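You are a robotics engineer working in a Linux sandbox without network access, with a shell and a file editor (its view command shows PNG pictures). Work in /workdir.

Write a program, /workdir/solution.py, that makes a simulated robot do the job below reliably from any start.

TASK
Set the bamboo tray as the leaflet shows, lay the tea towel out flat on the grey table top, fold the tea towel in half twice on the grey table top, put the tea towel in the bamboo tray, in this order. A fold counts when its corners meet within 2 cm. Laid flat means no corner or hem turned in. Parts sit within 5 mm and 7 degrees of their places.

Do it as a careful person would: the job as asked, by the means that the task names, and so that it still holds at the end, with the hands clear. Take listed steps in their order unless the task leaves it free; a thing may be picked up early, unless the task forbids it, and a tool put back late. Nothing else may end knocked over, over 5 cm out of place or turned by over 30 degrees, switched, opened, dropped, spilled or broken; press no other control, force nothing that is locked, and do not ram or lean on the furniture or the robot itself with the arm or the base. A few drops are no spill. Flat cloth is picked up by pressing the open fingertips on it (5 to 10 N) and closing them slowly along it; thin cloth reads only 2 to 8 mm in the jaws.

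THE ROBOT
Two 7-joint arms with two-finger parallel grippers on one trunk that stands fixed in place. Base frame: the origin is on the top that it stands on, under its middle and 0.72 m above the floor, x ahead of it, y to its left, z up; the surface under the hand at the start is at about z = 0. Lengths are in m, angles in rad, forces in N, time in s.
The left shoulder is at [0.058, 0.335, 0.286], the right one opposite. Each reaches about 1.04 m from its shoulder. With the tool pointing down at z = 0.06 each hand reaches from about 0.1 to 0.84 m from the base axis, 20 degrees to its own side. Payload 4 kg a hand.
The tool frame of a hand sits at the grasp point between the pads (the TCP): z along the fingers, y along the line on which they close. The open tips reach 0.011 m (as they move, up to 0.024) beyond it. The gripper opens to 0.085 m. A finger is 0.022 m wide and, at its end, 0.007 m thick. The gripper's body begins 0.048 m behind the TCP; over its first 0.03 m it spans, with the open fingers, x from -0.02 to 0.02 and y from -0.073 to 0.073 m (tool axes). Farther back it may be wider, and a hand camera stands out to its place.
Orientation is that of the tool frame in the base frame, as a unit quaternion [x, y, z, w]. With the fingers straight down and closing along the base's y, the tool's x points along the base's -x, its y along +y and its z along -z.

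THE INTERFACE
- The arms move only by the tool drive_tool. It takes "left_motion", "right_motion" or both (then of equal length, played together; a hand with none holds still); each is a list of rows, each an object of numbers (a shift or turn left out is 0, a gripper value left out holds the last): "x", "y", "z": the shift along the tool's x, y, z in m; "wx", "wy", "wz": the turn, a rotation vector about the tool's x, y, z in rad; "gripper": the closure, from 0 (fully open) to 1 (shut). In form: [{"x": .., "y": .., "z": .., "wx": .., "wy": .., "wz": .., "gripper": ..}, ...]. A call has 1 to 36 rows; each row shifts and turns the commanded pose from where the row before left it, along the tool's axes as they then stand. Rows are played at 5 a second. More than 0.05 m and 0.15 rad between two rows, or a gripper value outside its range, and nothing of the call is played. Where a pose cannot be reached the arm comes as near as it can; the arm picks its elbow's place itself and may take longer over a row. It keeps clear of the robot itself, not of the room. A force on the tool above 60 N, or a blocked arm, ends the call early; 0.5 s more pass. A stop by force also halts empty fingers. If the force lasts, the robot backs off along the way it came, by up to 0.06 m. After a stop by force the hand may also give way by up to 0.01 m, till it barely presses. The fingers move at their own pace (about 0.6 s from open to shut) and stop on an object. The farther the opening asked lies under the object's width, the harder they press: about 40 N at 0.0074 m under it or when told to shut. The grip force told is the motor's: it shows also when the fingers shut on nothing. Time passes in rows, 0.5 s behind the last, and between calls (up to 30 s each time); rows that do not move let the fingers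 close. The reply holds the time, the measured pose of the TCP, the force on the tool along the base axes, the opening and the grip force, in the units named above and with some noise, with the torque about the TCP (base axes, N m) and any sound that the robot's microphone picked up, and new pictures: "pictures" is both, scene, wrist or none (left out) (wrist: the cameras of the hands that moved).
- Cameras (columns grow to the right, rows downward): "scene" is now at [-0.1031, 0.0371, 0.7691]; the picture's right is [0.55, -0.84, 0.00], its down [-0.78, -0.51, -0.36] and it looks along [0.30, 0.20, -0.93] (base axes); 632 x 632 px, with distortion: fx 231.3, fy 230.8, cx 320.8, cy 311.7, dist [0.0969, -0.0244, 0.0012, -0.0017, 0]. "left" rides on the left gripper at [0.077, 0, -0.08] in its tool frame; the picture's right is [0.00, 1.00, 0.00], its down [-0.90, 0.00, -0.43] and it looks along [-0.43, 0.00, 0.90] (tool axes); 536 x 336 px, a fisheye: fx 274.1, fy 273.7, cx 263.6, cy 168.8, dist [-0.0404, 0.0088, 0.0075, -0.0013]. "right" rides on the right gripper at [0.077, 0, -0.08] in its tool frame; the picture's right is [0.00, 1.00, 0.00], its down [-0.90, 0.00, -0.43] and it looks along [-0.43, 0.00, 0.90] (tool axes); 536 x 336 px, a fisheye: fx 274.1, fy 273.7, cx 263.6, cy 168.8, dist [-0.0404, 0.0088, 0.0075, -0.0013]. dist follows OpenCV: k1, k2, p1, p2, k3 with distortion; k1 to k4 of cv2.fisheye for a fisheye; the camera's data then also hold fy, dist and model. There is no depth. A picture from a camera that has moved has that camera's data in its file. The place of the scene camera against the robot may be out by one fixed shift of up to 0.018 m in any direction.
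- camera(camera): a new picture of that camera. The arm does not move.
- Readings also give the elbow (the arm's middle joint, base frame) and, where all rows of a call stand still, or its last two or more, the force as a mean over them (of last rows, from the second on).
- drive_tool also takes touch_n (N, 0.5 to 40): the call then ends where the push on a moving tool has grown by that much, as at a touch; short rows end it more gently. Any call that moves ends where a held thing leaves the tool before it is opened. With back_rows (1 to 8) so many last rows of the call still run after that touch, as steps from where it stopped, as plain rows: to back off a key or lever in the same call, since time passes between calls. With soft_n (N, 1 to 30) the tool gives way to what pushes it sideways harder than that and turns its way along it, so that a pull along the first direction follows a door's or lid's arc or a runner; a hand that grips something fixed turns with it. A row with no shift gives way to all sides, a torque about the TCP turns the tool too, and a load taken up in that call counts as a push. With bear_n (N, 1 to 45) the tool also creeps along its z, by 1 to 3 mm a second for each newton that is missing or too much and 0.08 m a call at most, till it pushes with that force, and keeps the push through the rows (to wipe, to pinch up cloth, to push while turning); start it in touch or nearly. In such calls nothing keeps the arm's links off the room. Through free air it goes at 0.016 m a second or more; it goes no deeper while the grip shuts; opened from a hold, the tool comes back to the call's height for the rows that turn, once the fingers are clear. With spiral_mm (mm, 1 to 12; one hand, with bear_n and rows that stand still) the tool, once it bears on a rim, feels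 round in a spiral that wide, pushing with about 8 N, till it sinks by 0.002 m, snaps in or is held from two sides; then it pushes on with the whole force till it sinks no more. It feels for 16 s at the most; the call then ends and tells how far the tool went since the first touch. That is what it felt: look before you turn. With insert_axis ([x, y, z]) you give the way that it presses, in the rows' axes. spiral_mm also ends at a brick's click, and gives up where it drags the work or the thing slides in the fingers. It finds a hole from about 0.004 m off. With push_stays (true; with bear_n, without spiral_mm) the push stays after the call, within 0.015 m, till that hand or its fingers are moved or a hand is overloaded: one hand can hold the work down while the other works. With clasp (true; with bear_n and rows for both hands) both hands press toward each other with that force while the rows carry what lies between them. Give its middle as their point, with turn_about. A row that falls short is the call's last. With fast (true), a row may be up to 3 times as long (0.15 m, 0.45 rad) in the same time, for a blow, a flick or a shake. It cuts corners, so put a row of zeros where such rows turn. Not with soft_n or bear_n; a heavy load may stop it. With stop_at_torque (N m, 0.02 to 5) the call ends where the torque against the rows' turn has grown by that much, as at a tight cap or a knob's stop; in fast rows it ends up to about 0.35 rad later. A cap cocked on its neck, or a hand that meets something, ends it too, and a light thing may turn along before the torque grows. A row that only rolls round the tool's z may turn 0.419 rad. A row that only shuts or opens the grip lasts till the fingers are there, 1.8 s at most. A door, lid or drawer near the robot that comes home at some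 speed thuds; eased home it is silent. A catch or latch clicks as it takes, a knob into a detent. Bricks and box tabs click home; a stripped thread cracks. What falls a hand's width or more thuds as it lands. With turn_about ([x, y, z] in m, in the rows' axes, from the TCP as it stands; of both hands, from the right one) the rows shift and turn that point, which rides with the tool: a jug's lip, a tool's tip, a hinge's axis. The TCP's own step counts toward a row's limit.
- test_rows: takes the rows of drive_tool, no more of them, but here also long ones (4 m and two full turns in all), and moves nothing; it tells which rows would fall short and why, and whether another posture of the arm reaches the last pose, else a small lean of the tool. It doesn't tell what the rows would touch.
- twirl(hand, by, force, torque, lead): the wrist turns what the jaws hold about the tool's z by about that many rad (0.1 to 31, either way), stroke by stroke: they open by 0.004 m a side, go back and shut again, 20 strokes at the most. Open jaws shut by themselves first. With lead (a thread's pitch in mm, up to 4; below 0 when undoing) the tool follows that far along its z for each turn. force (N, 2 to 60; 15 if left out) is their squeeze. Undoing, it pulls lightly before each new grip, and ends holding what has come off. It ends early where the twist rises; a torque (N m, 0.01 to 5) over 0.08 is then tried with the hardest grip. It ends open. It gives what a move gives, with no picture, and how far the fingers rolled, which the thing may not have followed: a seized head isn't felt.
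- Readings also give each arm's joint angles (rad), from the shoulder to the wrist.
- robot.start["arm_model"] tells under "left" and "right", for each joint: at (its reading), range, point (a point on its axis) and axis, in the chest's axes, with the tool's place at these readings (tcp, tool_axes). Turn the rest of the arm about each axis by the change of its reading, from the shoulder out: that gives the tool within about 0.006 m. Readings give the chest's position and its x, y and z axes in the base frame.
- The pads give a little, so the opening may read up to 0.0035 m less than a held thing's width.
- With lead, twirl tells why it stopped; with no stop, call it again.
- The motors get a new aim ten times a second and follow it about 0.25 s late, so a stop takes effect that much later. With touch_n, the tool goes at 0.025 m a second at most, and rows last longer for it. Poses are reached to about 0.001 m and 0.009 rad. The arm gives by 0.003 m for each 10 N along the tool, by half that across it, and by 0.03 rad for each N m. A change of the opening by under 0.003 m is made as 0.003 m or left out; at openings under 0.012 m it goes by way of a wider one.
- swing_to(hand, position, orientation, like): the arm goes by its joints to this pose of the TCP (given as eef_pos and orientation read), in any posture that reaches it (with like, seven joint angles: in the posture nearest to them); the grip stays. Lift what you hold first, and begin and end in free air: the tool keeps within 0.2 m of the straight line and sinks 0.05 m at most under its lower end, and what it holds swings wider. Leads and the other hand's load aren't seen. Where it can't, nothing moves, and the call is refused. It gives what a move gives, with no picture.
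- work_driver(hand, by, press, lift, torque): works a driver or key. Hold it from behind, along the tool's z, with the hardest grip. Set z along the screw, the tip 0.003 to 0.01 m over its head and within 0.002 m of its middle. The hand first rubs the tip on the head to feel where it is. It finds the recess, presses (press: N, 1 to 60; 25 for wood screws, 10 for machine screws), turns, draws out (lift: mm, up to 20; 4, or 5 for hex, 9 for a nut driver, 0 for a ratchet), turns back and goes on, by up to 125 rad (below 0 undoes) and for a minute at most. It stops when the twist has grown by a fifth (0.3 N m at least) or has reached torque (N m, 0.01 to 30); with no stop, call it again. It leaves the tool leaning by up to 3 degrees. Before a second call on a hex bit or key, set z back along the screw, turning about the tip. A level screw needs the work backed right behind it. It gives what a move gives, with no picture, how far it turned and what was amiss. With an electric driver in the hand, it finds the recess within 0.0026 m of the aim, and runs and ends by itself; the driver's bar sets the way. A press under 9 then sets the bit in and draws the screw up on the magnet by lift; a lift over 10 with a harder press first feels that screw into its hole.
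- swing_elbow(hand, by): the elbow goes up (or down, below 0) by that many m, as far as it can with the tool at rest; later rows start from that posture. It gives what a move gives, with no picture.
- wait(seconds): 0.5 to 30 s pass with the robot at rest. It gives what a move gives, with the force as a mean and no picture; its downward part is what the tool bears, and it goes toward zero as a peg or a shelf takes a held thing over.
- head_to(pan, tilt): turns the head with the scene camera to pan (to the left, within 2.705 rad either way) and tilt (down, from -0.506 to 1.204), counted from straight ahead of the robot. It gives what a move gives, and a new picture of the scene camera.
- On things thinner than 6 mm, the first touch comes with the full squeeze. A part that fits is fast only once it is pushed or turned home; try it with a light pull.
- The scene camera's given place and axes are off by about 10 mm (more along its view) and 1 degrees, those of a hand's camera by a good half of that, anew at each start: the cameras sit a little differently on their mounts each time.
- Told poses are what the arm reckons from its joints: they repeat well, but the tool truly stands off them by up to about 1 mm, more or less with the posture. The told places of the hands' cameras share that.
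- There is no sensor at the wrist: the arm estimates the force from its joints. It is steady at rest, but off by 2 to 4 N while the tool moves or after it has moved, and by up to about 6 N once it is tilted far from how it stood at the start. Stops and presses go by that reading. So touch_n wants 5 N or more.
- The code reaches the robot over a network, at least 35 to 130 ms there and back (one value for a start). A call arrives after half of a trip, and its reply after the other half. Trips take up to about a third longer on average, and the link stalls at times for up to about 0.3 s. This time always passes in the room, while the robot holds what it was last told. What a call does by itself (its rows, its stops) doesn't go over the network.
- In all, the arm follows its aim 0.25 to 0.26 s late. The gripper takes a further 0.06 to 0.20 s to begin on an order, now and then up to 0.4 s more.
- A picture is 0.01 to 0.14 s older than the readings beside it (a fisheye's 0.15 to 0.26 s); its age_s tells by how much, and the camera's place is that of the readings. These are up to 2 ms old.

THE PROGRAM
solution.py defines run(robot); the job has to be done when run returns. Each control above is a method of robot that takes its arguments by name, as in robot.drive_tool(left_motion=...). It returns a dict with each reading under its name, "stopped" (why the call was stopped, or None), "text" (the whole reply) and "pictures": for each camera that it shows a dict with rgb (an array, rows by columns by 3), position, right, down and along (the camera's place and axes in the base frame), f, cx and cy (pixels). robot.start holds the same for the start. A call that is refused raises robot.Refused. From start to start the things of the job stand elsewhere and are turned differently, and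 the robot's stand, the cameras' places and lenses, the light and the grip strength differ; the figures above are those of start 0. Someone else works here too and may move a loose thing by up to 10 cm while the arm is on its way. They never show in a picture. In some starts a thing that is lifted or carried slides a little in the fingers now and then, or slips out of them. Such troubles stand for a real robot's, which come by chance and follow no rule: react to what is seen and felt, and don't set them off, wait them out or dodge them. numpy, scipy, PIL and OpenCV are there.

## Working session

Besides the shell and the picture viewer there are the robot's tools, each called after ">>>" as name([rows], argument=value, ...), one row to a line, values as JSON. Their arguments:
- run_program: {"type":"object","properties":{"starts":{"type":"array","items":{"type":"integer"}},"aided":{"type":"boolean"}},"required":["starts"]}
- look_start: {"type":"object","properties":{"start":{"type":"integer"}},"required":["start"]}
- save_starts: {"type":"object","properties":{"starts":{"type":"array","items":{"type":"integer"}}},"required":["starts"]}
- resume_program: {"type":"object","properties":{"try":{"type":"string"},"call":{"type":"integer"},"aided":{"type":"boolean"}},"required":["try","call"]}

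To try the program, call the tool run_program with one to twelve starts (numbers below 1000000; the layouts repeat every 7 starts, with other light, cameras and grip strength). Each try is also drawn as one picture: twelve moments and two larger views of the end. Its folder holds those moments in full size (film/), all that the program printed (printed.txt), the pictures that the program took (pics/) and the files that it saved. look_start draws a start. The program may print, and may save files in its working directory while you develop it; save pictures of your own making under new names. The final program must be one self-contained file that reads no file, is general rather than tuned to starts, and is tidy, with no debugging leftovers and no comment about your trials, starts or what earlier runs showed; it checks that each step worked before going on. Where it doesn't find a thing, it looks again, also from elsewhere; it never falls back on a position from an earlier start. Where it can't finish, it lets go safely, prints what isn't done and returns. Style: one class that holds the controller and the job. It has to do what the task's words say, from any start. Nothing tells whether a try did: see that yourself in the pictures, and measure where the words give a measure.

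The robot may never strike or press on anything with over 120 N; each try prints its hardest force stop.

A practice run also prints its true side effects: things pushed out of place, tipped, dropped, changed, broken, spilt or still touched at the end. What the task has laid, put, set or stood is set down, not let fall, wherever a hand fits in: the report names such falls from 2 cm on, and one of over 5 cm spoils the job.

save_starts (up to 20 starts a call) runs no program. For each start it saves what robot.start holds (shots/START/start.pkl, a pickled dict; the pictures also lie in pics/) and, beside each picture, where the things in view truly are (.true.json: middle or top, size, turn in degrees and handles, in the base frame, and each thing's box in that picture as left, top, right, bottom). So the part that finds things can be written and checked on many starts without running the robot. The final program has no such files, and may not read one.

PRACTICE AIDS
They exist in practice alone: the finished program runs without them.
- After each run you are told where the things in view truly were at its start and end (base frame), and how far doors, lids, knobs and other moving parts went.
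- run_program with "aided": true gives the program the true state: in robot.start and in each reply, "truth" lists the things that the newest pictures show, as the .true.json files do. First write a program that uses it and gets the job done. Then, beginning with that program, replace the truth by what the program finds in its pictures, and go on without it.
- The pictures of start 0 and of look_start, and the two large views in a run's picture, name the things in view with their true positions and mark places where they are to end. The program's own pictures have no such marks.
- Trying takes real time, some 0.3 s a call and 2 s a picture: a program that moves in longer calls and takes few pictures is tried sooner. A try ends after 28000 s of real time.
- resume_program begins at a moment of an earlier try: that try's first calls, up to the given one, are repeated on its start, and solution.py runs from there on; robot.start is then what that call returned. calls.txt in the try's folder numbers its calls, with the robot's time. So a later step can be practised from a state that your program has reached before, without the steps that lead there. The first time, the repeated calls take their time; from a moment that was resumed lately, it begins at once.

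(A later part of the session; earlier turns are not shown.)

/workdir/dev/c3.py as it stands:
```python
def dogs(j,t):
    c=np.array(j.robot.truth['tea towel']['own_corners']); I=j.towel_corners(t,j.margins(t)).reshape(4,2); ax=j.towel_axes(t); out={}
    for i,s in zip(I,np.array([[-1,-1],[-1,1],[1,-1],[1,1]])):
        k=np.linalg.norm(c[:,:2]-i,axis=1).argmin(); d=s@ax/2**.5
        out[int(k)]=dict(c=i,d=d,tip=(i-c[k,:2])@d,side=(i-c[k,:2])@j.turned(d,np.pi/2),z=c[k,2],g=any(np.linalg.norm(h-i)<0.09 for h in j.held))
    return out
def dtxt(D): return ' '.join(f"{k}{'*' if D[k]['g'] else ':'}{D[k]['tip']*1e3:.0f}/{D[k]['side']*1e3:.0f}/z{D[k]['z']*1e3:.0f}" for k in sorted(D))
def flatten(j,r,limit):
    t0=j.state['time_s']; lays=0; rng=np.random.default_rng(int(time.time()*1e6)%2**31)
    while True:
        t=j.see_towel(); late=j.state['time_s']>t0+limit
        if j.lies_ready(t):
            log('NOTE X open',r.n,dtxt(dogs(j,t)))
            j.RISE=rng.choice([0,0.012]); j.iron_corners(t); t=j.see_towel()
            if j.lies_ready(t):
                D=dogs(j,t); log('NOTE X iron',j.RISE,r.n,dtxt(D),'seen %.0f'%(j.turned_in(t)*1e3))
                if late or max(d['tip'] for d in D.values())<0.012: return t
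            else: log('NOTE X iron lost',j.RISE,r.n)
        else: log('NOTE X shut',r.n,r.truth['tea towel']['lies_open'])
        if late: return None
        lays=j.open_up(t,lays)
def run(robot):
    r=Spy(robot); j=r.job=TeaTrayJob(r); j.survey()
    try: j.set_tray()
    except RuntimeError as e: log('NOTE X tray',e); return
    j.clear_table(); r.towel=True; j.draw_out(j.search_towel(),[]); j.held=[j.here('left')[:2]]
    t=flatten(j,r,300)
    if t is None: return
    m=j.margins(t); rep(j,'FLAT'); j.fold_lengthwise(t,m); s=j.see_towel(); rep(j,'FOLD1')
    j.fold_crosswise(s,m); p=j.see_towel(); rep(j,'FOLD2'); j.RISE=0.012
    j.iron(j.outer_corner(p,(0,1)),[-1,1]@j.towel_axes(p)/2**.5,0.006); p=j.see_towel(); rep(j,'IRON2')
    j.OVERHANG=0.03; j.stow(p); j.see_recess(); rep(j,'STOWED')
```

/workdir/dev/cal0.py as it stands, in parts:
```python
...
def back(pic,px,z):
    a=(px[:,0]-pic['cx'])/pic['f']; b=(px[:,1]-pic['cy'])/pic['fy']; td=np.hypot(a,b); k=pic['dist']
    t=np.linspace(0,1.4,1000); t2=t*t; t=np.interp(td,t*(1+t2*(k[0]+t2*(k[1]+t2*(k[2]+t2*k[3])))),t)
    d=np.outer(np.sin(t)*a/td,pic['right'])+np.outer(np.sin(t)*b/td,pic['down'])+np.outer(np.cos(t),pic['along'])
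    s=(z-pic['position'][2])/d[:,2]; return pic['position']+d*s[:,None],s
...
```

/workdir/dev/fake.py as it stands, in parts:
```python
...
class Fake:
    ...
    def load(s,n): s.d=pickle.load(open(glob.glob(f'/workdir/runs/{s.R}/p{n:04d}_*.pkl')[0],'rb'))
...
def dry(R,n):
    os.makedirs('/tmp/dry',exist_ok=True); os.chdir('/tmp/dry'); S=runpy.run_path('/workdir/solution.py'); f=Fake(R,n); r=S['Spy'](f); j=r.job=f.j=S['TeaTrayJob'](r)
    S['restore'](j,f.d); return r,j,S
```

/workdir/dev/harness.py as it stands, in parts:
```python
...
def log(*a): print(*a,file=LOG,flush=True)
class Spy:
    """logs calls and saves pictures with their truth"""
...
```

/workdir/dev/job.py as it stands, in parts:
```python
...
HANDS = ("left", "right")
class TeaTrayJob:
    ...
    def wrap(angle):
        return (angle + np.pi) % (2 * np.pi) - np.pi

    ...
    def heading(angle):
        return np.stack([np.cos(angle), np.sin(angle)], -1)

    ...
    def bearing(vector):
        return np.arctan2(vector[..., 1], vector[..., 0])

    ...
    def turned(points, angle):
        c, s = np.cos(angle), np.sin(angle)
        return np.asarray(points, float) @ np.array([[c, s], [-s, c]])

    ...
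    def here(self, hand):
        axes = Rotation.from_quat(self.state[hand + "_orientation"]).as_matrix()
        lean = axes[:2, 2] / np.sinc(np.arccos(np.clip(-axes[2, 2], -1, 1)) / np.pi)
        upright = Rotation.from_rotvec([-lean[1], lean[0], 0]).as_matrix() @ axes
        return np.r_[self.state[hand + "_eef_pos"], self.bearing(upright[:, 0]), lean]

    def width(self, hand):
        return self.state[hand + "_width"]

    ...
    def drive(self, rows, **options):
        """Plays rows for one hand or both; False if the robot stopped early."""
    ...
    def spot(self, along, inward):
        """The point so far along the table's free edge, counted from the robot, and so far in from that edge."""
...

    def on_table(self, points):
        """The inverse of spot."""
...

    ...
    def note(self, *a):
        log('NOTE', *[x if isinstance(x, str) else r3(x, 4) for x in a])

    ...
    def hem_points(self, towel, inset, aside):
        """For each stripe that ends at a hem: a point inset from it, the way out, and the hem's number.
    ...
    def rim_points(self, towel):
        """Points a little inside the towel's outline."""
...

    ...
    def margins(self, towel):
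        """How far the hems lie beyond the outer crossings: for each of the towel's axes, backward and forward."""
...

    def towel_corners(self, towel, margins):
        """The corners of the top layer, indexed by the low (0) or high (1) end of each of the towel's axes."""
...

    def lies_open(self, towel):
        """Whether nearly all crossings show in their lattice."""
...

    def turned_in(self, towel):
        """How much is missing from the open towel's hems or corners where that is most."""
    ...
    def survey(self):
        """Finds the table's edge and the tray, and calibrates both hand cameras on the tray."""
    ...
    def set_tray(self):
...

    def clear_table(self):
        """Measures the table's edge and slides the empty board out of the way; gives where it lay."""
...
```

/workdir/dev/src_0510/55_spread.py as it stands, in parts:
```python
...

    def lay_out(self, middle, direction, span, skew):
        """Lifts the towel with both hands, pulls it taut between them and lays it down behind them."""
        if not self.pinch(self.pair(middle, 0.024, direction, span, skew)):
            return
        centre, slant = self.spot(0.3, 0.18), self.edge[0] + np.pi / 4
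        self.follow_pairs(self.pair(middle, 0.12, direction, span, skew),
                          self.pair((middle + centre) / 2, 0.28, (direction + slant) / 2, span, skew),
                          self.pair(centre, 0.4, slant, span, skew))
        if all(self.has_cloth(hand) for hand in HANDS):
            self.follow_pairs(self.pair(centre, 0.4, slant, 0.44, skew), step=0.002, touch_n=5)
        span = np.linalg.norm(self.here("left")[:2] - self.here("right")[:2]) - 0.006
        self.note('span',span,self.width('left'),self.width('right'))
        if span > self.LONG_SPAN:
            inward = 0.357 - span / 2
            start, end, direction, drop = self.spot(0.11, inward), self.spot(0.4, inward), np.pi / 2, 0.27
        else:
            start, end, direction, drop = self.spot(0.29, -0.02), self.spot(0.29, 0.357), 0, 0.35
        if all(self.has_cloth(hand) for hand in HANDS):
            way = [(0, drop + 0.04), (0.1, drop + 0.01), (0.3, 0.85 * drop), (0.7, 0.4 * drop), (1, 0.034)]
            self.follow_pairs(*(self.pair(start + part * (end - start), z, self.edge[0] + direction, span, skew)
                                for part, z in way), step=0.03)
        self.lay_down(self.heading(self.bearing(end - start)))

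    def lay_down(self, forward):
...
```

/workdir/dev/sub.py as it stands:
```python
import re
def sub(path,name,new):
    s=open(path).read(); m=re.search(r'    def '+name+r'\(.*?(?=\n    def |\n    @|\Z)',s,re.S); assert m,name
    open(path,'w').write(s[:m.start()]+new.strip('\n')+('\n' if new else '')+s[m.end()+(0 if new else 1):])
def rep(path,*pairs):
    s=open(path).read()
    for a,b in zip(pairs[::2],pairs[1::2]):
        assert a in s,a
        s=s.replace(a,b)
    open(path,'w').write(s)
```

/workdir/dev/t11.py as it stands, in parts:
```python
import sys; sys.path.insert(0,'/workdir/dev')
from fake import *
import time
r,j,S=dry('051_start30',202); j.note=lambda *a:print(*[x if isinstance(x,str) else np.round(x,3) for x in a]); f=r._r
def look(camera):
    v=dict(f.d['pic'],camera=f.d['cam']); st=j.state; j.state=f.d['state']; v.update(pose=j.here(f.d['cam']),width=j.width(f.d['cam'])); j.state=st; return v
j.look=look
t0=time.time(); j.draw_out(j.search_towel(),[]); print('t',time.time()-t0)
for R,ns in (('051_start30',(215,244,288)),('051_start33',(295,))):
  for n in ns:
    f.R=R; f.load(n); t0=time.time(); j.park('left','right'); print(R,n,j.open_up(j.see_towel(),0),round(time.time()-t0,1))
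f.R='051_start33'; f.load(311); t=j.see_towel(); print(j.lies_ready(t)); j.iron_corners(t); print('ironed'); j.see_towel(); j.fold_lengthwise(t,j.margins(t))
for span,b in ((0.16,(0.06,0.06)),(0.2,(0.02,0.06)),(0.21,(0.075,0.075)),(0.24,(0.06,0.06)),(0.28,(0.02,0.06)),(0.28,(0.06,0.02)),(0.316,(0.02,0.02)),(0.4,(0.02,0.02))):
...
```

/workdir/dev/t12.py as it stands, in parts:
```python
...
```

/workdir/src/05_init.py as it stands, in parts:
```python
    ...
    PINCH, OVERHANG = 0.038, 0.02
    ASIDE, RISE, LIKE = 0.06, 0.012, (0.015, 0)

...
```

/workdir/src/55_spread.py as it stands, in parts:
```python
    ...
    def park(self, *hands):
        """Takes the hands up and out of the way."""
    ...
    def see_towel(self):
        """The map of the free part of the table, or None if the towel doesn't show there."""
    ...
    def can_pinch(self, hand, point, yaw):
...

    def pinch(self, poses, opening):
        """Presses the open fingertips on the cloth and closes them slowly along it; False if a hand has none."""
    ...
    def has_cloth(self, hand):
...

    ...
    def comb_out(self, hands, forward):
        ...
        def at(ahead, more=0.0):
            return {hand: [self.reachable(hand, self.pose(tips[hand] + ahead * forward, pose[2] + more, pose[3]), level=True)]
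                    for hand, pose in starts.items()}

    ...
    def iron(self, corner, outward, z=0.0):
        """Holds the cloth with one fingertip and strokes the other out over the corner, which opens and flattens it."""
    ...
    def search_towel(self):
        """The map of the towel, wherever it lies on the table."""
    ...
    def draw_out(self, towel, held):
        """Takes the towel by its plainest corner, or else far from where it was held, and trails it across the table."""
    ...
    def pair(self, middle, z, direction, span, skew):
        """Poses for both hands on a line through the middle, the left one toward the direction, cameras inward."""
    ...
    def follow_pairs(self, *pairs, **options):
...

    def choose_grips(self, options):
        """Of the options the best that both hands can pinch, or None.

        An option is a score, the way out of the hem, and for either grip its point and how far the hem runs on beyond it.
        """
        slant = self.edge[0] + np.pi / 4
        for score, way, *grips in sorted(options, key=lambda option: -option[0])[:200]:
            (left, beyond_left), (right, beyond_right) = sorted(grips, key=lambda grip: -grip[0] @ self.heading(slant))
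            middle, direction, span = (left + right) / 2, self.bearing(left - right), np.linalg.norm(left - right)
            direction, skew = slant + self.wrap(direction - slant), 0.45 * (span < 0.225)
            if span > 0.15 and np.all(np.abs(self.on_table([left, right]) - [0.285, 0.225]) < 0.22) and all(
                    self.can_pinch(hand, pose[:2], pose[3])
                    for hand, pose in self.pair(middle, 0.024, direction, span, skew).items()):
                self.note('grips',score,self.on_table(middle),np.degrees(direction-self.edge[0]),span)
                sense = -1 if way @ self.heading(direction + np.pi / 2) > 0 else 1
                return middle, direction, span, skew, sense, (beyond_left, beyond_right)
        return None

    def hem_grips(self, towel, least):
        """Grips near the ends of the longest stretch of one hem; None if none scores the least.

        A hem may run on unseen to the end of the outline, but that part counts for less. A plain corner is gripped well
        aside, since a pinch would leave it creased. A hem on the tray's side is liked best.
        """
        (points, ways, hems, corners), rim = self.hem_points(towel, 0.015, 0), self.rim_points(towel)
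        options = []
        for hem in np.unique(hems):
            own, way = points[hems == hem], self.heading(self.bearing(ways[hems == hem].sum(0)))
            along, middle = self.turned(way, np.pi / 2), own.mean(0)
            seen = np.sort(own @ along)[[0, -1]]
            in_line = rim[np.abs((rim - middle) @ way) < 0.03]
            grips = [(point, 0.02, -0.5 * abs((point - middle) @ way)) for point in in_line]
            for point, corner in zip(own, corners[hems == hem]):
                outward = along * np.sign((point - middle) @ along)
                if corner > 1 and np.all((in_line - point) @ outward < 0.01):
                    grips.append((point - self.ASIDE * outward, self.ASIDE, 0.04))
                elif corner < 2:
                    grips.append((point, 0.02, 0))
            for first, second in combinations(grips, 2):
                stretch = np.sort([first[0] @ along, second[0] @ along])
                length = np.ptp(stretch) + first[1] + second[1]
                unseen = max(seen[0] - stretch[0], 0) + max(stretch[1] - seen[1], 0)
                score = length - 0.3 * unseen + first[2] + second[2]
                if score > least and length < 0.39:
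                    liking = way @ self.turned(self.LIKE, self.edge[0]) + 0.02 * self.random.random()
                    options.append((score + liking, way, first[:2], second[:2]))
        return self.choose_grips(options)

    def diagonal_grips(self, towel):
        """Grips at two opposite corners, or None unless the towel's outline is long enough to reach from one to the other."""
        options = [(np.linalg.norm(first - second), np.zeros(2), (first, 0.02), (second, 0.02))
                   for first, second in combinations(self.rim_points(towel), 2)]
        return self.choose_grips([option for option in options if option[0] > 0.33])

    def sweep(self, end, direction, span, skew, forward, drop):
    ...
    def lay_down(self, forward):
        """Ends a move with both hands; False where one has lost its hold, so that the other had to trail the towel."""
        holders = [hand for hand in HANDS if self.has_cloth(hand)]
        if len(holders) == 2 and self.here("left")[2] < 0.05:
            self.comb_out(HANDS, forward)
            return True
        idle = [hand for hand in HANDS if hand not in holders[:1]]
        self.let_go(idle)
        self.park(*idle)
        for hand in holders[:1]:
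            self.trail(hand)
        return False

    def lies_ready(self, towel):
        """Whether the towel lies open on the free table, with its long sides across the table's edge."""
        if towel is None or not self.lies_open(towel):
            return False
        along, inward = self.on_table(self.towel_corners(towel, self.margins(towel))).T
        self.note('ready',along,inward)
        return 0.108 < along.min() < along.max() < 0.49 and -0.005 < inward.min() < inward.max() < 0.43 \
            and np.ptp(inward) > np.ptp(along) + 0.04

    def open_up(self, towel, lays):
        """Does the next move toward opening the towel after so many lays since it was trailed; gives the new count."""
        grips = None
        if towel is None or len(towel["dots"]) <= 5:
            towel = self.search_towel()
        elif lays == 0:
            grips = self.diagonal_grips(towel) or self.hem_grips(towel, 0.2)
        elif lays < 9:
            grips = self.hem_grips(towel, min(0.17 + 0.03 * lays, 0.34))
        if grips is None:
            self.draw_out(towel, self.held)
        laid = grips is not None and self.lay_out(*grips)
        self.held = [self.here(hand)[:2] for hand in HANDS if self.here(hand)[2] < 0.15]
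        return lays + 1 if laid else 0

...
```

```bash
cd /workdir; cp -r src dev/src_0650; cat > /tmp/e.py <<'EOF'
import sys; sys.path.insert(0,'dev')
from sub import *
P='src/55_spread.py'
sub(P,'choose_grips','''
    def choose_grips(self, options):
        """Of the scored pairs of points the best that both hands can pinch, or None."""
        slant = self.edge[0] + np.pi / 4
        for score, *points in sorted(options, key=lambda option: -option[0])[:200]:
            right, left = sorted(points, key=lambda point: point @ self.heading(slant))
            middle, direction, span = (left + right) / 2, self.bearing(left - right), np.linalg.norm(left - right)
            direction, skew = slant + self.wrap(direction - slant), 0.45 * (span < 0.225)
            if span > 0.15 and np.all(np.abs(self.on_table([left, right]) - [0.285, 0.225]) < 0.22) and all(
                    self.can_pinch(hand, pose[:2], pose[3])
                    for hand, pose in self.pair(middle, 0.024, direction, span, skew).items()):
                self.note('grips',score,self.on_table(middle),np.degrees(direction-self.edge[0]),span)
                return middle, direction, span, skew
        return None
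''')
sub(P,'hem_grips','''
    def hem_grips(self, towel, least):
        """Grips at the ends of the longest stretch of one hem; None if none scores the least.

        A hem may run on unseen to the end of the outline, but that part counts for less. Hems toward the table's edge
        and the tray are liked best: the towel is then laid down turned over, which bends the pinched creases back.
        """
        (points, ways, hems, corners), rim = self.hem_points(towel, 0.015, self.ASIDE), self.rim_points(towel)
        options = []
        for hem in np.unique(hems):
            own, way = points[hems == hem], self.heading(self.bearing(ways[hems == hem].sum(0)))
            along, middle = self.turned(way, np.pi / 2), own.mean(0)
            seen = np.sort(own @ along)[[0, -1]]
            grips = [(point, -0.5 * abs((point - middle) @ way)) for point in rim[np.abs((rim - middle) @ way) < 0.03]]
            grips += [(point, 0.04 * (corner > 1)) for point, corner in zip(own, corners[hems == hem])]
            liking = 0.03 * way @ self.heading(self.edge[0] - np.pi / 4)
            for (first, bonus), (second, other_bonus) in combinations(grips, 2):
                stretch = np.sort([first @ along, second @ along])
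                unseen = max(seen[0] - stretch[0], 0) + max(stretch[1] - seen[1], 0)
                score = np.ptp(stretch) - 0.3 * unseen + bonus + other_bonus
                if score > least and np.ptp(stretch) < 0.35:
                    options.append((score + liking + 0.01 * self.random.random(), first, second))
        return self.choose_grips(options)
''')
sub(P,'diagonal_grips','''
    def diagonal_grips(self, towel):
        """Grips at two opposite corners, or None unless the towel's outline is long enough to reach from one to the other."""
        options = [(np.linalg.norm(first - second), first, second) for first, second in combinations(self.rim_points(towel), 2)]
        return self.choose_grips([option for option in options if option[0] > 0.33])
''')
sub(P,'sweep','''
    def sweep(self, end, direction, span, skew, sense, way):
        """Lays down what hangs from both hands, going by way of these distances before the end and these heights."""
        forward = sense * self.heading(direction + np.pi / 2)
        if all(self.has_cloth(hand) for hand in HANDS):
            self.follow_pairs(*(self.pair(end - back * forward, z, direction, span, skew) for back, z in way), step=0.025)
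        return self.lay_down(forward)
''')
sub(P,'lay_out','''
    def lay_out(self, middle, direction, span, skew):
        """Lifts the towel with both hands, pulls it taut between them and lays it down behind them.

        Held by a hem, it is drawn in over the table's edge, which combs out the low hem.
        False if it has ended up trailing from one hand.
        """
        if not self.pinch(self.pair(middle, 0.024, direction, span, skew), self.PINCH):
            return True
        centre, slant = self.spot(0.29, 0.205), self.edge[0] + np.pi / 4
        self.follow_pairs(self.pair(middle, 0.12, direction, span, skew),
                          self.pair((middle + centre) / 2, 0.28, (direction + slant) / 2, span, skew),
                          self.pair(centre, 0.39, slant, span, skew))
        if all(self.has_cloth(hand) for hand in HANDS):
            self.follow_pairs(self.pair(centre, 0.39, slant, 0.44, skew), step=0.002, touch_n=5)
        span = np.linalg.norm(self.here("left")[:2] - self.here("right")[:2]) - 0.006
        self.note('span',span,self.width('left'),self.width('right'))
        if span > 0.35:
            return self.sweep(centre, slant, span, skew, 1, [(0.25, 0.39), (0.25, 0.27), (0.17, 0.21), (0.075, 0.1), (0, 0.034)])
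        along, inward, z = (0.305, 0.32, 0.225) if span > 0.275 else (max(0.305, 0.42 - span / 2), 0.37, 0.305)
        return self.sweep(self.spot(along, inward), self.edge[0], span, skew, 1,
                          [(inward + 0.05, 0.39), (inward + 0.05, z), (inward - 0.11, z), (0.06, 0.075), (0, self.LOW)])
''')
rep(P,'self.here("left")[2] < 0.05:','self.here("left")[2] < 0.06:',
 'self.pose(tips[hand] + ahead * forward, pose[2] + more, pose[3])','self.pose(tips[hand] + ahead * forward, 0.035 + more, pose[3])',
 'along.max() < 0.49 and -0.005 < inward.min() < inward.max() < 0.43','along.max() < 0.502 and 0 < inward.min() < inward.max() < 0.4',
 'np.ptp(inward) > np.ptp(along) + 0.04','np.ptp(along) > np.ptp(inward) + 0.04','with its long sides across','with its long sides along',
 'self.hem_grips(towel, 0.2)','self.hem_grips(towel, 0.16)','min(0.17 + 0.03 * lays, 0.34)','min(0.13 + 0.03 * lays, 0.3)')
sub('src/60_fold.py','fold_lengthwise','''
    def fold_lengthwise(self, towel):
        """Lifts the towel's long middle line with both hands till the halves hang together, and lays them down turned."""
        right, left = self.towel_corners(towel, self.margins(towel)).mean(1)
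        middle, direction, span = (left + right) / 2, self.bearing(left - right), np.linalg.norm(left - right) - 2 * self.EAR
        if not self.pinch(self.pair(middle, 0.024, direction, span, 0), 0.055):
            return False
        self.follow_pairs(self.pair(middle, 0.19, direction, span, 0), step=0.02)
        if self.OVER:
            return self.sweep(self.spot(0.305, 0.19), self.edge[0], span, 0, 1,
                              [(0.23, 0.19), (0.23, 0.1), (0.11, 0.1), (0.04, 0.055), (0, 0.034)])
        self.follow_pairs(self.pair(self.spot(0.26, 0.18), 0.19, self.edge[0] + np.pi / 4, span, 0), step=0.025)
        return self.sweep(self.spot(0.41, 0.19), self.edge[0] + np.pi / 2, span, 0, -1,
                          [(0.23, 0.19), (0.23, 0.158), (0.17, 0.135), (0.11, 0.11), (0.04, 0.065), (0, 0.034)])
''')
rep('src/05_init.py','ASIDE, RISE, LIKE = 0.06, 0.012, (0.015, 0)','ASIDE, RISE, LOW, EAR, OVER = 0.02, 0.012, 0.034, 0.03, False')
s=open('dev/c3.py').read()
open('dev/c5.py','w').write(s[:s.index('def flatten')]+'''rng=np.random.default_rng(int(time.time()*1e6)%2**31)
def flatten(j,r,end,lays):
    while j.state['time_s']<end:
        t=j.see_towel()
        for again in (0,1):
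            if t is None or not j.lies_open(t): log('NOTE X shut',r.n,r.truth['tea towel']['lies_open']); break
            D=dogs(j,t); ready=j.lies_ready(t); m=j.margins(t); whole=m.sum(1).min()>0.031
            log('NOTE X',('open','iron')[again],r.n,dtxt(D),'seen %.0f'%(j.turned_in(t)*1e3),'R'*int(ready)+'W'*int(whole))
            bad=[d for d in D.values() if d['tip']>0.012]
            if not (ready and whole): break
            if not bad: return t
            if again or any(d['z']<0.008 or d['tip']>0.04 for d in bad): break
            for d in bad: j.iron(d['c'],d['d'])
            t=j.see_towel()
        j.ASIDE=rng.choice([0.02,0.035]); j.LOW=rng.choice([0.034,0.048]); log('NOTE X a%.0fl%.0f'%(j.ASIDE*1e3,j.LOW*1e3))
        lays=j.open_up(t,lays)
def run(robot):
    r=Spy(robot); j=r.job=TeaTrayJob(r); j.survey()
    try: j.set_tray()
    except RuntimeError as e: log('NOTE X tray',e); return
    j.clear_table(); r.towel=True; j.draw_out(j.search_towel(),[]); j.held=[j.here('left')[:2]]; end=j.state['time_s']+700; lays=0
    while True:
        t=flatten(j,r,end,lays)
        if t is None: return
        j.OVER=rng.random()<0.35; rep(j,'FLAT'); j.fold_lengthwise(t); s=j.see_towel(); rep(j,'FOLD1'+'over'*int(j.OVER))
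        j.draw_out(s,[]); j.held=[j.here('left')[:2]]
''')
open('dev/t11.py','w').write('''import sys; sys.path.insert(0,'/workdir/dev')
from fake import *
r,j,S=dry('051_start30',202); j.note=lambda *a:print(*[x if isinstance(x,str) else np.round(x,3) for x in a]); f=r._r
for span in (0.16,0.2,0.24,0.27,0.29,0.32,0.345,0.42):
    f.load(215); j.park('left','right'); print(span); drive=j.follow_pairs
    j.follow_pairs=lambda *p,**k: None if 'touch_n' in k else drive(*p,**k)
    j.lay_out(j.spot(0.28,0.2),j.edge[0]+0.8,span,0.45*(span<0.225)); j.follow_pairs=drive
j.margins=lambda t:0; j.towel_corners=lambda t,m:j.spot(*np.meshgrid([0.125,0.485],[0.05,0.33],indexing='ij'))
for j.OVER in (0,1): j.park('left','right'); print('fold',j.OVER); j.fold_lengthwise(None)
for k,c in enumerate(j.towel_corners(0,0).reshape(4,2)): print('iron',k); j.iron(c,j.heading(j.edge[0]+np.radians([-135,135,-45,45][k])))
''')
EOF
python3 /tmp/e.py; ./mk.sh dev/c5.py; python3 dev/t11.py 2>&1 | tail -60;  python3 dev/t12.py 6 0.0022 $(cat /tmp/l1) $(cat /tmp/l2) 2>&1 | tail -3
```

```text
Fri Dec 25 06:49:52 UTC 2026
0.16
span 0.154 0.003 0.003
UNREACHABLE left [ 0.417  0.4    0.035 -1.913 -0.     0.   ]
UNREACHABLE left [ 0.417  0.4    0.035 -1.913 -0.     0.   ]
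0.2
span 0.194 0.003 0.003
UNREACHABLE left [ 0.417  0.4    0.035 -1.913  0.     0.   ]
UNREACHABLE left [ 0.417  0.4    0.035 -1.913  0.     0.   ]
0.24
span 0.234 0.003 0.003
0.27
span 0.264 0.003 0.003
0.29
span 0.284 0.003 0.003
0.32
span 0.314 0.003 0.003
0.345
span 0.339 0.003 0.003
0.42
span 0.414 0.003 0.003
fold 0
fold 1
iron 0
iron 1
iron 2
iron 3
    cv2.circle(im,px(m+d),7,(255,0,255),2); cv2.circle(im,px(m-d),7,(0,255,255),2); cv2.line(im,px(m),px(m+0.04*g[4]*j.heading(g[1]+np.pi/2)),(0,0,0),2)
                                                                                                                ~^^^
IndexError: tuple index out of range
```

```bash
cd /workdir; sed -i 's/0.42 - span \/ 2/0.435 - span \/ 2/' src/55_spread.py; sed -i 's/; cv2.line(im,px(m),px(m+0.04\*g\[4\].*$//' dev/t12.py; ./mk.sh dev/c5.py; python3 dev/t11.py 2>&1 | grep UNRE
```

```text
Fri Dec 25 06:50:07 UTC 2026
```

>>> run_program(starts=[74,75,76,77,78,79,80,81,82,83,84,85], aided=true)

```text
start 74: the program ran to its end; ended at 1148 s after 506 calls; force stops 0; side effects: none; picture: runs/056_start74/film.png
truly, at the start (base frame, m): brewing cup middle [0.408, 0.124, 0.037], turned 40.0 degrees; steel infuser middle [0.286, 0.02, 0.032], turned 40.0 degrees; china lid middle [0.408, 0.016, 0.021], turned 40.0 degrees; tasting bowl middle [0.339, -0.042, 0.027], turned 40.0 degrees; sample jar middle [0.471, 0.065, 0.032], turned 40.0 degrees; sand timer middle [0.344, 0.076, 0.042], turned 40.0 degrees; tea towel middle [0.588, 0.655, 0.017], its own corners [[0.648, 0.542, 0.001], [0.746, 0.611, 0.001], [0.558, 0.821, 0.001], [0.446, 0.727, 0.001]], 43% lying open; grey table top top [0.235, 0.289, 0.0], turned -135.0 degrees; bamboo tray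 top [0.589, 0.309, 0.006], turned 45.0 degrees; short parts board middle [0.373, 0.041, 0.003], turned 40.0 degrees; tasting leaflet middle [0.189, 0.62, 0.133], turned 41.0 degrees; bamboo tray middle [0.56, 0.338, 0.012], turned 45.0 degrees
truly, at the end (base frame, m): brewing cup middle [0.412, 0.355, 0.037], turned 68.0 degrees; steel infuser middle [0.412, 0.355, 0.052], turned 89.0 degrees; china lid middle [0.413, 0.355, 0.086], turned 71.0 degrees; tasting bowl middle [0.468, 0.411, 0.027], turned 69.0 degrees; sample jar middle [0.515, 0.459, 0.032], turned 68.0 degrees; sand timer middle [0.555, 0.497, 0.042], turned 69.0 degrees; tea towel middle [0.307, 0.11, 0.002], its own corners [[0.278, -0.123, 0.003], [0.106, 0.062, 0.015], [0.336, 0.33, 0.013], [0.522, 0.128, 0.001]], 100% lying open; grey table top top [0.235, 0.289, 0.0], turned -135.0 degrees; bamboo tray top [0.588, 0.31, 0.006], turned 45.0 degrees; bamboo tray middle [0.559, 0.339, 0.012], turned 45.0 degrees; short parts board middle [0.162, -0.171, 0.003], turned 45.0 degrees; tasting leaflet middle [0.189, 0.62, 0.133], turned 41.0 degrees

start 75: the program ran to its end; ended at 1134 s after 520 calls; force stops 0; side effects: none; picture: runs/056_start75/film.png
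truly, at the start (base frame, m): brewing cup middle [0.388, 0.118, 0.037], turned 35.0 degrees; steel infuser middle [0.258, 0.025, 0.032], turned 35.0 degrees; china lid middle [0.379, 0.01, 0.021], turned 35.0 degrees; tasting bowl middle [0.306, -0.042, 0.027], turned 35.0 degrees; sample jar middle [0.446, 0.054, 0.032], turned 35.0 degrees; sand timer middle [0.32, 0.075, 0.042], turned 35.0 degrees; tea towel middle [0.588, 0.655, 0.017], its own corners [[0.648, 0.542, 0.001], [0.746, 0.611, 0.001], [0.558, 0.821, 0.001], [0.446, 0.727, 0.001]], 43% lying open; grey table top top [0.235, 0.289, 0.0], turned -135.0 degrees; bamboo tray top [0.589, 0.309, 0.006], turned 45.0 degrees; tasting leaflet middle [0.223, 0.575, 0.133], turned 53.0 degrees; short parts board middle [0.346, 0.039, 0.003], turned 35.0 degrees; bamboo tray middle [0.56, 0.338, 0.012], turned 45.0 degrees
truly, at the end (base frame, m): brewing cup middle [0.413, 0.353, 0.037], turned 64.0 degrees; steel infuser middle [0.413, 0.352, 0.052], turned 84.0 degrees; china lid middle [0.414, 0.353, 0.086], turned 62.0 degrees; tasting bowl middle [0.469, 0.409, 0.027], turned 93.0 degrees; sample jar middle [0.517, 0.458, 0.032], turned 64.0 degrees; sand timer middle [0.554, 0.494, 0.042], turned 65.0 degrees; tea towel middle [0.277, 0.178, 0.004], its own corners [[0.234, -0.052, 0.001], [0.073, 0.163, 0.004], [0.334, 0.381, 0.015], [0.445, 0.215, 0.001]], 87% lying open; grey table top top [0.235, 0.289, 0.0], turned -135.0 degrees; bamboo tray top [0.589, 0.309, 0.006], turned 45.0 degrees; tasting leaflet middle [0.223, 0.575, 0.133], turned 53.0 degrees; bamboo tray middle [0.56, 0.338, 0.012], turned 45.0 degrees; short parts board middle [0.163, -0.168, 0.003], turned 44.0 degrees

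start 76: the program ran to its end; ended at 1057 s after 454 calls; force stops 0; side effects: none; picture: runs/056_start76/film.png
truly, at the start (base frame, m): brewing cup middle [0.402, 0.113, 0.037], turned 34.0 degrees; steel infuser middle [0.27, 0.023, 0.032], turned 34.0 degrees; china lid middle [0.391, 0.006, 0.021], turned 34.0 degrees; tasting bowl middle [0.316, -0.045, 0.027], turned 34.0 degrees; sample jar middle [0.458, 0.048, 0.032], turned 34.0 degrees; sand timer middle [0.333, 0.072, 0.042], turned 34.0 degrees; tea towel middle [0.588, 0.655, 0.017], its own corners [[0.648, 0.542, 0.001], [0.746, 0.611, 0.001], [0.558, 0.821, 0.001], [0.446, 0.727, 0.001]], 43% lying open; grey table top top [0.235, 0.289, 0.0], turned -135.0 degrees; bamboo tray top [0.589, 0.309, 0.006], turned 45.0 degrees; short parts board middle [0.359, 0.035, 0.003], turned 34.0 degrees; tasting leaflet middle [0.206, 0.612, 0.133], turned 45.0 degrees; bamboo tray middle [0.56, 0.338, 0.012], turned 45.0 degrees
truly, at the end (base frame, m): brewing cup middle [0.414, 0.354, 0.037], turned 63.0 degrees; steel infuser middle [0.413, 0.354, 0.052], turned 78.0 degrees; china lid middle [0.413, 0.355, 0.086], turned 62.0 degrees; tasting bowl middle [0.469, 0.41, 0.027], turned 63.0 degrees; sample jar middle [0.517, 0.459, 0.032], turned 58.0 degrees; sand timer middle [0.555, 0.495, 0.042], turned 55.0 degrees; tea towel middle [0.294, 0.098, 0.011], its own corners [[0.309, 0.309, 0.001], [0.315, 0.101, 0.012], [0.313, -0.109, 0.001], [0.316, 0.087, 0.001]], 47% lying open; grey table top top [0.235, 0.289, 0.0], turned -135.0 degrees; bamboo tray top [0.589, 0.309, 0.006], turned 45.0 degrees; bamboo tray middle [0.56, 0.338, 0.012], turned 45.0 degrees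; tasting leaflet middle [0.206, 0.612, 0.133], turned 45.0 degrees

start 77: the program ran to its end; ended at 1096 s after 469 calls; force stops 0; side effects: none; picture: runs/056_start77/film.png
truly, at the start (base frame, m): brewing cup middle [0.418, 0.117, 0.037], turned 32.0 degrees; steel infuser middle [0.283, 0.031, 0.032], turned 32.0 degrees; china lid middle [0.403, 0.01, 0.021], turned 32.0 degrees; tasting bowl middle [0.327, -0.038, 0.027], turned 32.0 degrees; sample jar middle [0.472, 0.051, 0.032], turned 32.0 degrees; sand timer middle [0.348, 0.079, 0.042], turned 32.0 degrees; tea towel middle [0.588, 0.655, 0.017], its own corners [[0.648, 0.542, 0.001], [0.746, 0.611, 0.001], [0.558, 0.821, 0.001], [0.446, 0.727, 0.001]], 43% lying open; grey table top top [0.235, 0.289, 0.0], turned -135.0 degrees; bamboo tray top [0.589, 0.309, 0.006], turned 45.0 degrees; bamboo tray middle [0.56, 0.338, 0.012], turned 45.0 degrees; tasting leaflet middle [0.189, 0.602, 0.133], turned 45.0 degrees; short parts board middle [0.372, 0.041, 0.003], turned 32.0 degrees
truly, at the end (base frame, m): brewing cup middle [0.413, 0.355, 0.037], turned 57.0 degrees; steel infuser middle [0.413, 0.354, 0.052], turned 92.0 degrees; china lid middle [0.413, 0.354, 0.086], turned 61.0 degrees; tasting bowl middle [0.469, 0.411, 0.027], turned 65.0 degrees; sample jar middle [0.517, 0.459, 0.032], turned 57.0 degrees; sand timer middle [0.554, 0.496, 0.042], turned 61.0 degrees; tea towel middle [0.282, 0.128, 0.005], its own corners [[0.08, 0.032, 0.003], [0.353, -0.011, 0.001], [0.386, 0.327, 0.009], [0.361, 0.066, 0.001]], 56% lying open; grey table top top [0.235, 0.289, 0.0], turned -135.0 degrees; bamboo tray top [0.589, 0.309, 0.006], turned 45.0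 degrees; bamboo tray middle [0.56, 0.338, 0.012], turned 45.0 degrees; short parts board middle [0.16, -0.171, 0.003], turned 44.0 degrees; tasting leaflet middle [0.189, 0.602, 0.133], turned 45.0 degrees

start 78: the program ran to its end; ended at 1121 s after 474 calls; force stops 0; side effects: none; picture: runs/056_start78/film.png
truly, at the start (base frame, m): brewing cup middle [0.396, 0.122, 0.037], turned 40.0 degrees; steel infuser middle [0.274, 0.019, 0.032], turned 40.0 degrees; china lid middle [0.396, 0.014, 0.021], turned 40.0 degrees; tasting bowl middle [0.327, -0.044, 0.027], turned 40.0 degrees; sample jar middle [0.459, 0.064, 0.032], turned 40.0 degrees; sand timer middle [0.332, 0.074, 0.042], turned 40.0 degrees; tea towel middle [0.589, 0.655, 0.017], its own corners [[0.648, 0.542, 0.001], [0.747, 0.611, 0.001], [0.558, 0.821, 0.001], [0.446, 0.727, 0.001]], 43% lying open; grey table top top [0.235, 0.288, 0.0], turned -135.0 degrees; bamboo tray top [0.589, 0.309, 0.006], turned 45.0 degrees; short parts board middle [0.361, 0.04, 0.003], turned 40.0 degrees; tasting leaflet middle [0.227, 0.585, 0.133], turned 46.0 degrees; bamboo tray middle [0.56, 0.338, 0.012], turned 45.0 degrees
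truly, at the end (base frame, m): brewing cup middle [0.414, 0.353, 0.037], turned 69.0 degrees; steel infuser middle [0.413, 0.353, 0.052], turned 89.0 degrees; china lid middle [0.413, 0.352, 0.086], turned 69.0 degrees; tasting bowl middle [0.47, 0.41, 0.027], turned 69.0 degrees; sample jar middle [0.517, 0.457, 0.032], turned 69.0 degrees; sand timer middle [0.555, 0.495, 0.042], turned 69.0 degrees; tea towel middle [0.333, 0.071, 0.005], its own corners [[0.32, 0.299, 0.007], [0.462, 0.129, 0.012], [0.283, -0.144, 0.011], [0.451, 0.009, 0.001]], 48% lying open; grey table top top [0.235, 0.288, 0.0], turned -135.0 degrees; bamboo tray top [0.59, 0.309, 0.006], turned 45.0 degrees; short parts board middle [0.163, -0.173, 0.003], turned 45.0 degrees; tasting leaflet middle [0.227, 0.585, 0.133], turned 46.0 degrees; bamboo tray middle [0.561, 0.338, 0.012], turned 45.0 degrees

start 79: the program ran to its end; ended at 1095 s after 473 calls; force stops 0; side effects: none; picture: runs/056_start79/film.png
truly, at the start (base frame, m): brewing cup middle [0.408, 0.128, 0.037], turned 36.0 degrees; steel infuser middle [0.279, 0.033, 0.032], turned 36.0 degrees; china lid middle [0.4, 0.02, 0.021], turned 36.0 degrees; tasting bowl middle [0.328, -0.033, 0.027], turned 36.0 degrees; sample jar middle [0.467, 0.065, 0.032], turned 36.0 degrees; sand timer middle [0.341, 0.084, 0.042], turned 36.0 degrees; tea towel middle [0.589, 0.655, 0.017], its own corners [[0.648, 0.542, 0.001], [0.747, 0.611, 0.001], [0.558, 0.821, 0.001], [0.446, 0.727, 0.001]], 43% lying open; grey table top top [0.235, 0.288, 0.0], turned -135.0 degrees; bamboo tray top [0.589, 0.309, 0.006], turned 45.0 degrees; short parts board middle [0.367, 0.048, 0.003], turned 36.0 degrees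; tasting leaflet middle [0.219, 0.565, 0.133], turned 40.0 degrees; bamboo tray middle [0.56, 0.338, 0.012], turned 45.0 degrees
truly, at the end (base frame, m): brewing cup middle [0.414, 0.352, 0.037], turned 64.0 degrees; steel infuser middle [0.414, 0.351, 0.052], turned 85.0 degrees; china lid middle [0.415, 0.351, 0.086], turned 63.0 degrees; tasting bowl middle [0.472, 0.408, 0.032], turned 65.0 degrees; sample jar middle [0.517, 0.456, 0.032], turned 64.0 degrees; sand timer middle [0.556, 0.492, 0.042], turned 64.0 degrees; tea towel middle [0.281, 0.177, 0.006], its own corners [[0.483, 0.168, 0.028], [0.275, 0.324, 0.027], [0.071, 0.151, 0.001], [0.267, -0.008, 0.001]], 75% lying open; grey table top top [0.235, 0.288, 0.0], turned -135.0 degrees; bamboo tray top [0.59, 0.307, 0.006], turned 45.0 degrees; tasting leaflet middle [0.219, 0.565, 0.133], turned 40.0 degrees; bamboo tray middle [0.561, 0.336, 0.012], turned 45.0 degrees; short parts board middle [0.158, -0.172, 0.003], turned 44.0 degrees

start 80: the program ran to its end; ended at 1079 s after 456 calls; force stops 0; side effects: none; picture: runs/056_start80/film.png
truly, at the start (base frame, m): brewing cup middle [0.368, 0.116, 0.037], turned 48.0 degrees; steel infuser middle [0.261, -0.003, 0.032], turned 48.0 degrees; china lid middle [0.382, 0.009, 0.021], turned 48.0 degrees; tasting bowl middle [0.322, -0.058, 0.027], turned 48.0 degrees; sample jar middle [0.438, 0.066, 0.032], turned 48.0 degrees; sand timer middle [0.311, 0.06, 0.042], turned 48.0 degrees; tea towel middle [0.588, 0.655, 0.017], its own corners [[0.648, 0.542, 0.001], [0.746, 0.611, 0.001], [0.558, 0.821, 0.001], [0.446, 0.727, 0.001]], 43% lying open; grey table top top [0.235, 0.289, 0.0], turned -135.0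 degrees; bamboo tray top [0.589, 0.309, 0.006], turned 45.0 degrees; tasting leaflet middle [0.204, 0.595, 0.133], turned 58.0 degrees; short parts board middle [0.344, 0.03, 0.003], turned 48.0 degrees; bamboo tray middle [0.56, 0.338, 0.012], turned 45.0 degrees
truly, at the end (base frame, m): brewing cup middle [0.412, 0.355, 0.037], turned 77.0 degrees; steel infuser middle [0.413, 0.356, 0.052], turned 87.0 degrees; china lid middle [0.415, 0.356, 0.086], turned 76.0 degrees; tasting bowl middle [0.469, 0.411, 0.027], turned 76.0 degrees; sample jar middle [0.516, 0.458, 0.032], turned 75.0 degrees; sand timer middle [0.554, 0.496, 0.042], turned 76.0 degrees; tea towel middle [0.3, 0.16, 0.004], its own corners [[0.111, 0.075, 0.001], [0.245, 0.011, 0.009], [0.515, 0.19, 0.001], [0.374, 0.3, 0.008]], 71% lying open; grey table top top [0.235, 0.289, 0.0], turned -135.0 degrees; bamboo tray top [0.588, 0.309, 0.006], turned 45.0 degrees; bamboo tray middle [0.559, 0.338, 0.012], turned 45.0 degrees; short parts board middle [0.163, -0.173, 0.003], turned 45.0 degrees; tasting leaflet middle [0.204, 0.595, 0.133], turned 58.0 degrees

start 81: the program ran to its end; ended at 1110 s after 461 calls; force stops 0; side effects: none; picture: runs/056_start81/film.png
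truly, at the start (base frame, m): brewing cup middle [0.408, 0.124, 0.037], turned 40.0 degrees; steel infuser middle [0.286, 0.02, 0.032], turned 40.0 degrees; china lid middle [0.408, 0.016, 0.021], turned 40.0 degrees; tasting bowl middle [0.339, -0.042, 0.027], turned 40.0 degrees; sample jar middle [0.471, 0.065, 0.032], turned 40.0 degrees; sand timer middle [0.344, 0.076, 0.042], turned 40.0 degrees; tea towel middle [0.588, 0.655, 0.017], its own corners [[0.648, 0.542, 0.001], [0.746, 0.611, 0.001], [0.558, 0.821, 0.001], [0.446, 0.727, 0.001]], 43% lying open; grey table top top [0.235, 0.289, 0.0], turned -135.0 degrees; bamboo tray top [0.589, 0.309, 0.006], turned 45.0 degrees; short parts board middle [0.373, 0.041, 0.003], turned 40.0 degrees; tasting leaflet middle [0.189, 0.62, 0.133], turned 41.0 degrees; bamboo tray middle [0.56, 0.338, 0.012], turned 45.0 degrees
truly, at the end (base frame, m): brewing cup middle [0.413, 0.353, 0.037], turned 69.0 degrees; steel infuser middle [0.412, 0.353, 0.052], turned 89.0 degrees; china lid middle [0.413, 0.353, 0.086], turned 69.0 degrees; tasting bowl middle [0.468, 0.409, 0.027], turned 70.0 degrees; sample jar middle [0.518, 0.458, 0.032], turned 68.0 degrees; sand timer middle [0.554, 0.494, 0.042], turned 68.0 degrees; tea towel middle [0.305, 0.143, 0.005], its own corners [[0.369, 0.288, 0.012], [0.474, 0.206, 0.018], [0.307, -0.073, 0.004], [0.16, 0.095, 0.007]], 75% lying open; grey table top top [0.235, 0.289, 0.0], turned -135.0 degrees; bamboo tray top [0.589, 0.309, 0.006], turned 45.0 degrees; bamboo tray middle [0.56, 0.338, 0.012], turned 45.0 degrees; short parts board middle [0.162, -0.172, 0.003], turned 45.0 degrees; tasting leaflet middle [0.189, 0.62, 0.133], turned 41.0 degrees

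start 82: the program ran to its end; ended at 1108 s after 470 calls; force stops 1, the hardest at 60 N; side effects: none; picture: runs/056_start82/film.png
truly, at the start (base frame, m): brewing cup middle [0.388, 0.118, 0.037], turned 35.0 degrees; steel infuser middle [0.258, 0.025, 0.032], turned 35.0 degrees; china lid middle [0.379, 0.01, 0.021], turned 35.0 degrees; tasting bowl middle [0.306, -0.042, 0.027], turned 35.0 degrees; sample jar middle [0.446, 0.054, 0.032], turned 35.0 degrees; sand timer middle [0.32, 0.075, 0.042], turned 35.0 degrees; tea towel middle [0.588, 0.655, 0.017], its own corners [[0.648, 0.542, 0.001], [0.746, 0.611, 0.001], [0.558, 0.821, 0.001], [0.446, 0.727, 0.001]], 43% lying open; grey table top top [0.235, 0.289, 0.0], turned -135.0 degrees; bamboo tray top [0.589, 0.309, 0.006], turned 45.0 degrees; tasting leaflet middle [0.223, 0.575, 0.133], turned 53.0 degrees; short parts board middle [0.346, 0.039, 0.003], turned 35.0 degrees; bamboo tray middle [0.56, 0.338, 0.012], turned 45.0 degrees
truly, at the end (base frame, m): brewing cup middle [0.414, 0.353, 0.037], turned 64.0 degrees; steel infuser middle [0.413, 0.353, 0.052], turned 84.0 degrees; china lid middle [0.413, 0.352, 0.086], turned 64.0 degrees; tasting bowl middle [0.47, 0.409, 0.027], turned 64.0 degrees; sample jar middle [0.518, 0.458, 0.032], turned 64.0 degrees; sand timer middle [0.555, 0.495, 0.042], turned 54.0 degrees; tea towel middle [0.293, 0.109, 0.007], its own corners [[0.298, -0.088, 0.001], [0.398, 0.031, 0.001], [0.313, 0.324, 0.012], [0.323, 0.077, 0.008]], 41% lying open; grey table top top [0.235, 0.289, 0.0], turned -135.0 degrees; bamboo tray top [0.59, 0.31, 0.006], turned 45.0 degrees; bamboo tray middle [0.56, 0.339, 0.012],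 turned 45.0 degrees; tasting leaflet middle [0.223, 0.575, 0.133], turned 53.0 degrees

start 83: the program ran to its end; ended at 1081 s after 474 calls; force stops 0; side effects: none; picture: runs/056_start83/film.png
truly, at the start (base frame, m): brewing cup middle [0.402, 0.113, 0.037], turned 34.0 degrees; steel infuser middle [0.27, 0.023, 0.032], turned 34.0 degrees; china lid middle [0.391, 0.006, 0.021], turned 34.0 degrees; tasting bowl middle [0.316, -0.045, 0.027], turned 34.0 degrees; sample jar middle [0.458, 0.048, 0.032], turned 34.0 degrees; sand timer middle [0.333, 0.072, 0.042], turned 34.0 degrees; tea towel middle [0.588, 0.655, 0.017], its own corners [[0.648, 0.542, 0.001], [0.746, 0.611, 0.001], [0.558, 0.821, 0.001], [0.446, 0.727, 0.001]], 43% lying open; grey table top top [0.235, 0.289, 0.0], turned -135.0 degrees; bamboo tray top [0.589, 0.309, 0.006], turned 45.0 degrees; short parts board middle [0.359, 0.035, 0.003], turned 34.0 degrees; tasting leaflet middle [0.206, 0.612, 0.133], turned 45.0 degrees; bamboo tray middle [0.56, 0.338, 0.012], turned 45.0 degrees
truly, at the end (base frame, m): brewing cup middle [0.413, 0.355, 0.037], turned 62.0 degrees; steel infuser middle [0.413, 0.357, 0.052], turned 81.0 degrees; china lid middle [0.412, 0.358, 0.086], turned 63.0 degrees; tasting bowl middle [0.469, 0.41, 0.027], turned 69.0 degrees; sample jar middle [0.517, 0.459, 0.032], turned 63.0 degrees; sand timer middle [0.554, 0.495, 0.042], turned 60.0 degrees; tea towel middle [0.263, 0.175, 0.005], its own corners [[0.371, 0.342, 0.001], [0.331, 0.328, 0.023], [0.103, 0.089, 0.003], [0.105, 0.115, 0.002]], 49% lying open; grey table top top [0.235, 0.289, 0.0], turned -135.0 degrees; bamboo tray top [0.589, 0.309,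 0.006], turned 45.0 degrees; bamboo tray middle [0.56, 0.338, 0.012], turned 45.0 degrees; short parts board middle [0.164, -0.175, 0.003], turned 44.0 degrees; tasting leaflet middle [0.206, 0.612, 0.133], turned 45.0 degrees

start 84: the program ran to its end; ended at 1098 s after 464 calls; force stops 0; side effects: none; picture: runs/056_start84/film.png
truly, at the start (base frame, m): brewing cup middle [0.418, 0.117, 0.037], turned 32.0 degrees; steel infuser middle [0.283, 0.031, 0.032], turned 32.0 degrees; china lid middle [0.403, 0.01, 0.021], turned 32.0 degrees; tasting bowl middle [0.327, -0.038, 0.027], turned 32.0 degrees; sample jar middle [0.472, 0.051, 0.032], turned 32.0 degrees; sand timer middle [0.348, 0.079, 0.042], turned 32.0 degrees; tea towel middle [0.588, 0.655, 0.017], its own corners [[0.648, 0.542, 0.001], [0.746, 0.611, 0.001], [0.558, 0.821, 0.001], [0.446, 0.727, 0.001]], 43% lying open; grey table top top [0.235, 0.289, 0.0], turned -135.0 degrees; bamboo tray top [0.589, 0.309, 0.006], turned 45.0 degrees; short parts board middle [0.372, 0.041, 0.003], turned 32.0 degrees; tasting leaflet middle [0.189, 0.602, 0.133], turned 45.0 degrees; bamboo tray middle [0.56, 0.338, 0.012], turned 45.0 degrees
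truly, at the end (base frame, m): brewing cup middle [0.415, 0.353, 0.037], turned 61.0 degrees; steel infuser middle [0.416, 0.354, 0.052], turned 9.0 degrees; china lid middle [0.416, 0.353, 0.086], turned 61.0 degrees; tasting bowl middle [0.47, 0.409, 0.027], turned 61.0 degrees; sample jar middle [0.518, 0.458, 0.032], turned 61.0 degrees; sand timer middle [0.554, 0.494, 0.042], turned 61.0 degrees; tea towel middle [0.291, 0.123, 0.003], its own corners [[0.235, -0.098, 0.011], [0.153, 0.049, 0.002], [0.35, 0.335, 0.017], [0.493, 0.131, 0.022]], 84% lying open; grey table top top [0.235, 0.289, 0.0], turned -135.0 degrees; bamboo tray top [0.589, 0.309, 0.006], turned 45.0 degrees; bamboo tray middle [0.56, 0.338, 0.012], turned 45.0 degrees; short parts board middle [0.163, -0.169, 0.003], turned 44.0 degrees; tasting leaflet middle [0.189, 0.602, 0.133], turned 45.0 degrees

start 85: the program ran to its end; ended at 1078 s after 479 calls; force stops 0; side effects: none; picture: runs/056_start85/film.png
truly, at the start (base frame, m): brewing cup middle [0.396, 0.122, 0.037], turned 40.0 degrees; steel infuser middle [0.274, 0.019, 0.032], turned 40.0 degrees; china lid middle [0.396, 0.014, 0.021], turned 40.0 degrees; tasting bowl middle [0.327, -0.044, 0.027], turned 40.0 degrees; sample jar middle [0.459, 0.064, 0.032], turned 40.0 degrees; sand timer middle [0.332, 0.074, 0.042], turned 40.0 degrees; tea towel middle [0.588, 0.655, 0.017], its own corners [[0.648, 0.542, 0.001], [0.746, 0.611, 0.001], [0.558, 0.821, 0.001], [0.446, 0.727, 0.001]], 43% lying open; grey table top top [0.235, 0.289, 0.0], turned -135.0 degrees; bamboo tray top [0.589, 0.309, 0.006], turned 45.0 degrees; short parts board middle [0.361, 0.04, 0.003], turned 40.0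 degrees; tasting leaflet middle [0.227, 0.585, 0.133], turned 46.0 degrees; bamboo tray middle [0.56, 0.338, 0.012], turned 45.0 degrees
truly, at the end (base frame, m): brewing cup middle [0.414, 0.354, 0.037], turned 69.0 degrees; steel infuser middle [0.413, 0.353, 0.052], turned 89.0 degrees; china lid middle [0.414, 0.354, 0.086], turned 69.0 degrees; tasting bowl middle [0.469, 0.41, 0.027], turned 69.0 degrees; sample jar middle [0.518, 0.459, 0.032], turned 69.0 degrees; sand timer middle [0.554, 0.495, 0.042], turned 80.0 degrees; tea towel middle [0.349, 0.112, 0.005], its own corners [[0.315, -0.118, 0.001], [0.419, 0.044, 0.003], [0.288, 0.328, 0.012], [0.508, 0.18, 0.014]], 61% lying open; grey table top top [0.235, 0.289, 0.0], turned -135.0 degrees; bamboo tray top [0.59, 0.31, 0.006], turned 45.0 degrees; short parts board middle [0.161, -0.171, 0.003], turned 45.0 degrees; tasting leaflet middle [0.227, 0.585, 0.133], turned 46.0 degrees; bamboo tray middle [0.56, 0.339, 0.012], turned 45.0 degrees
```

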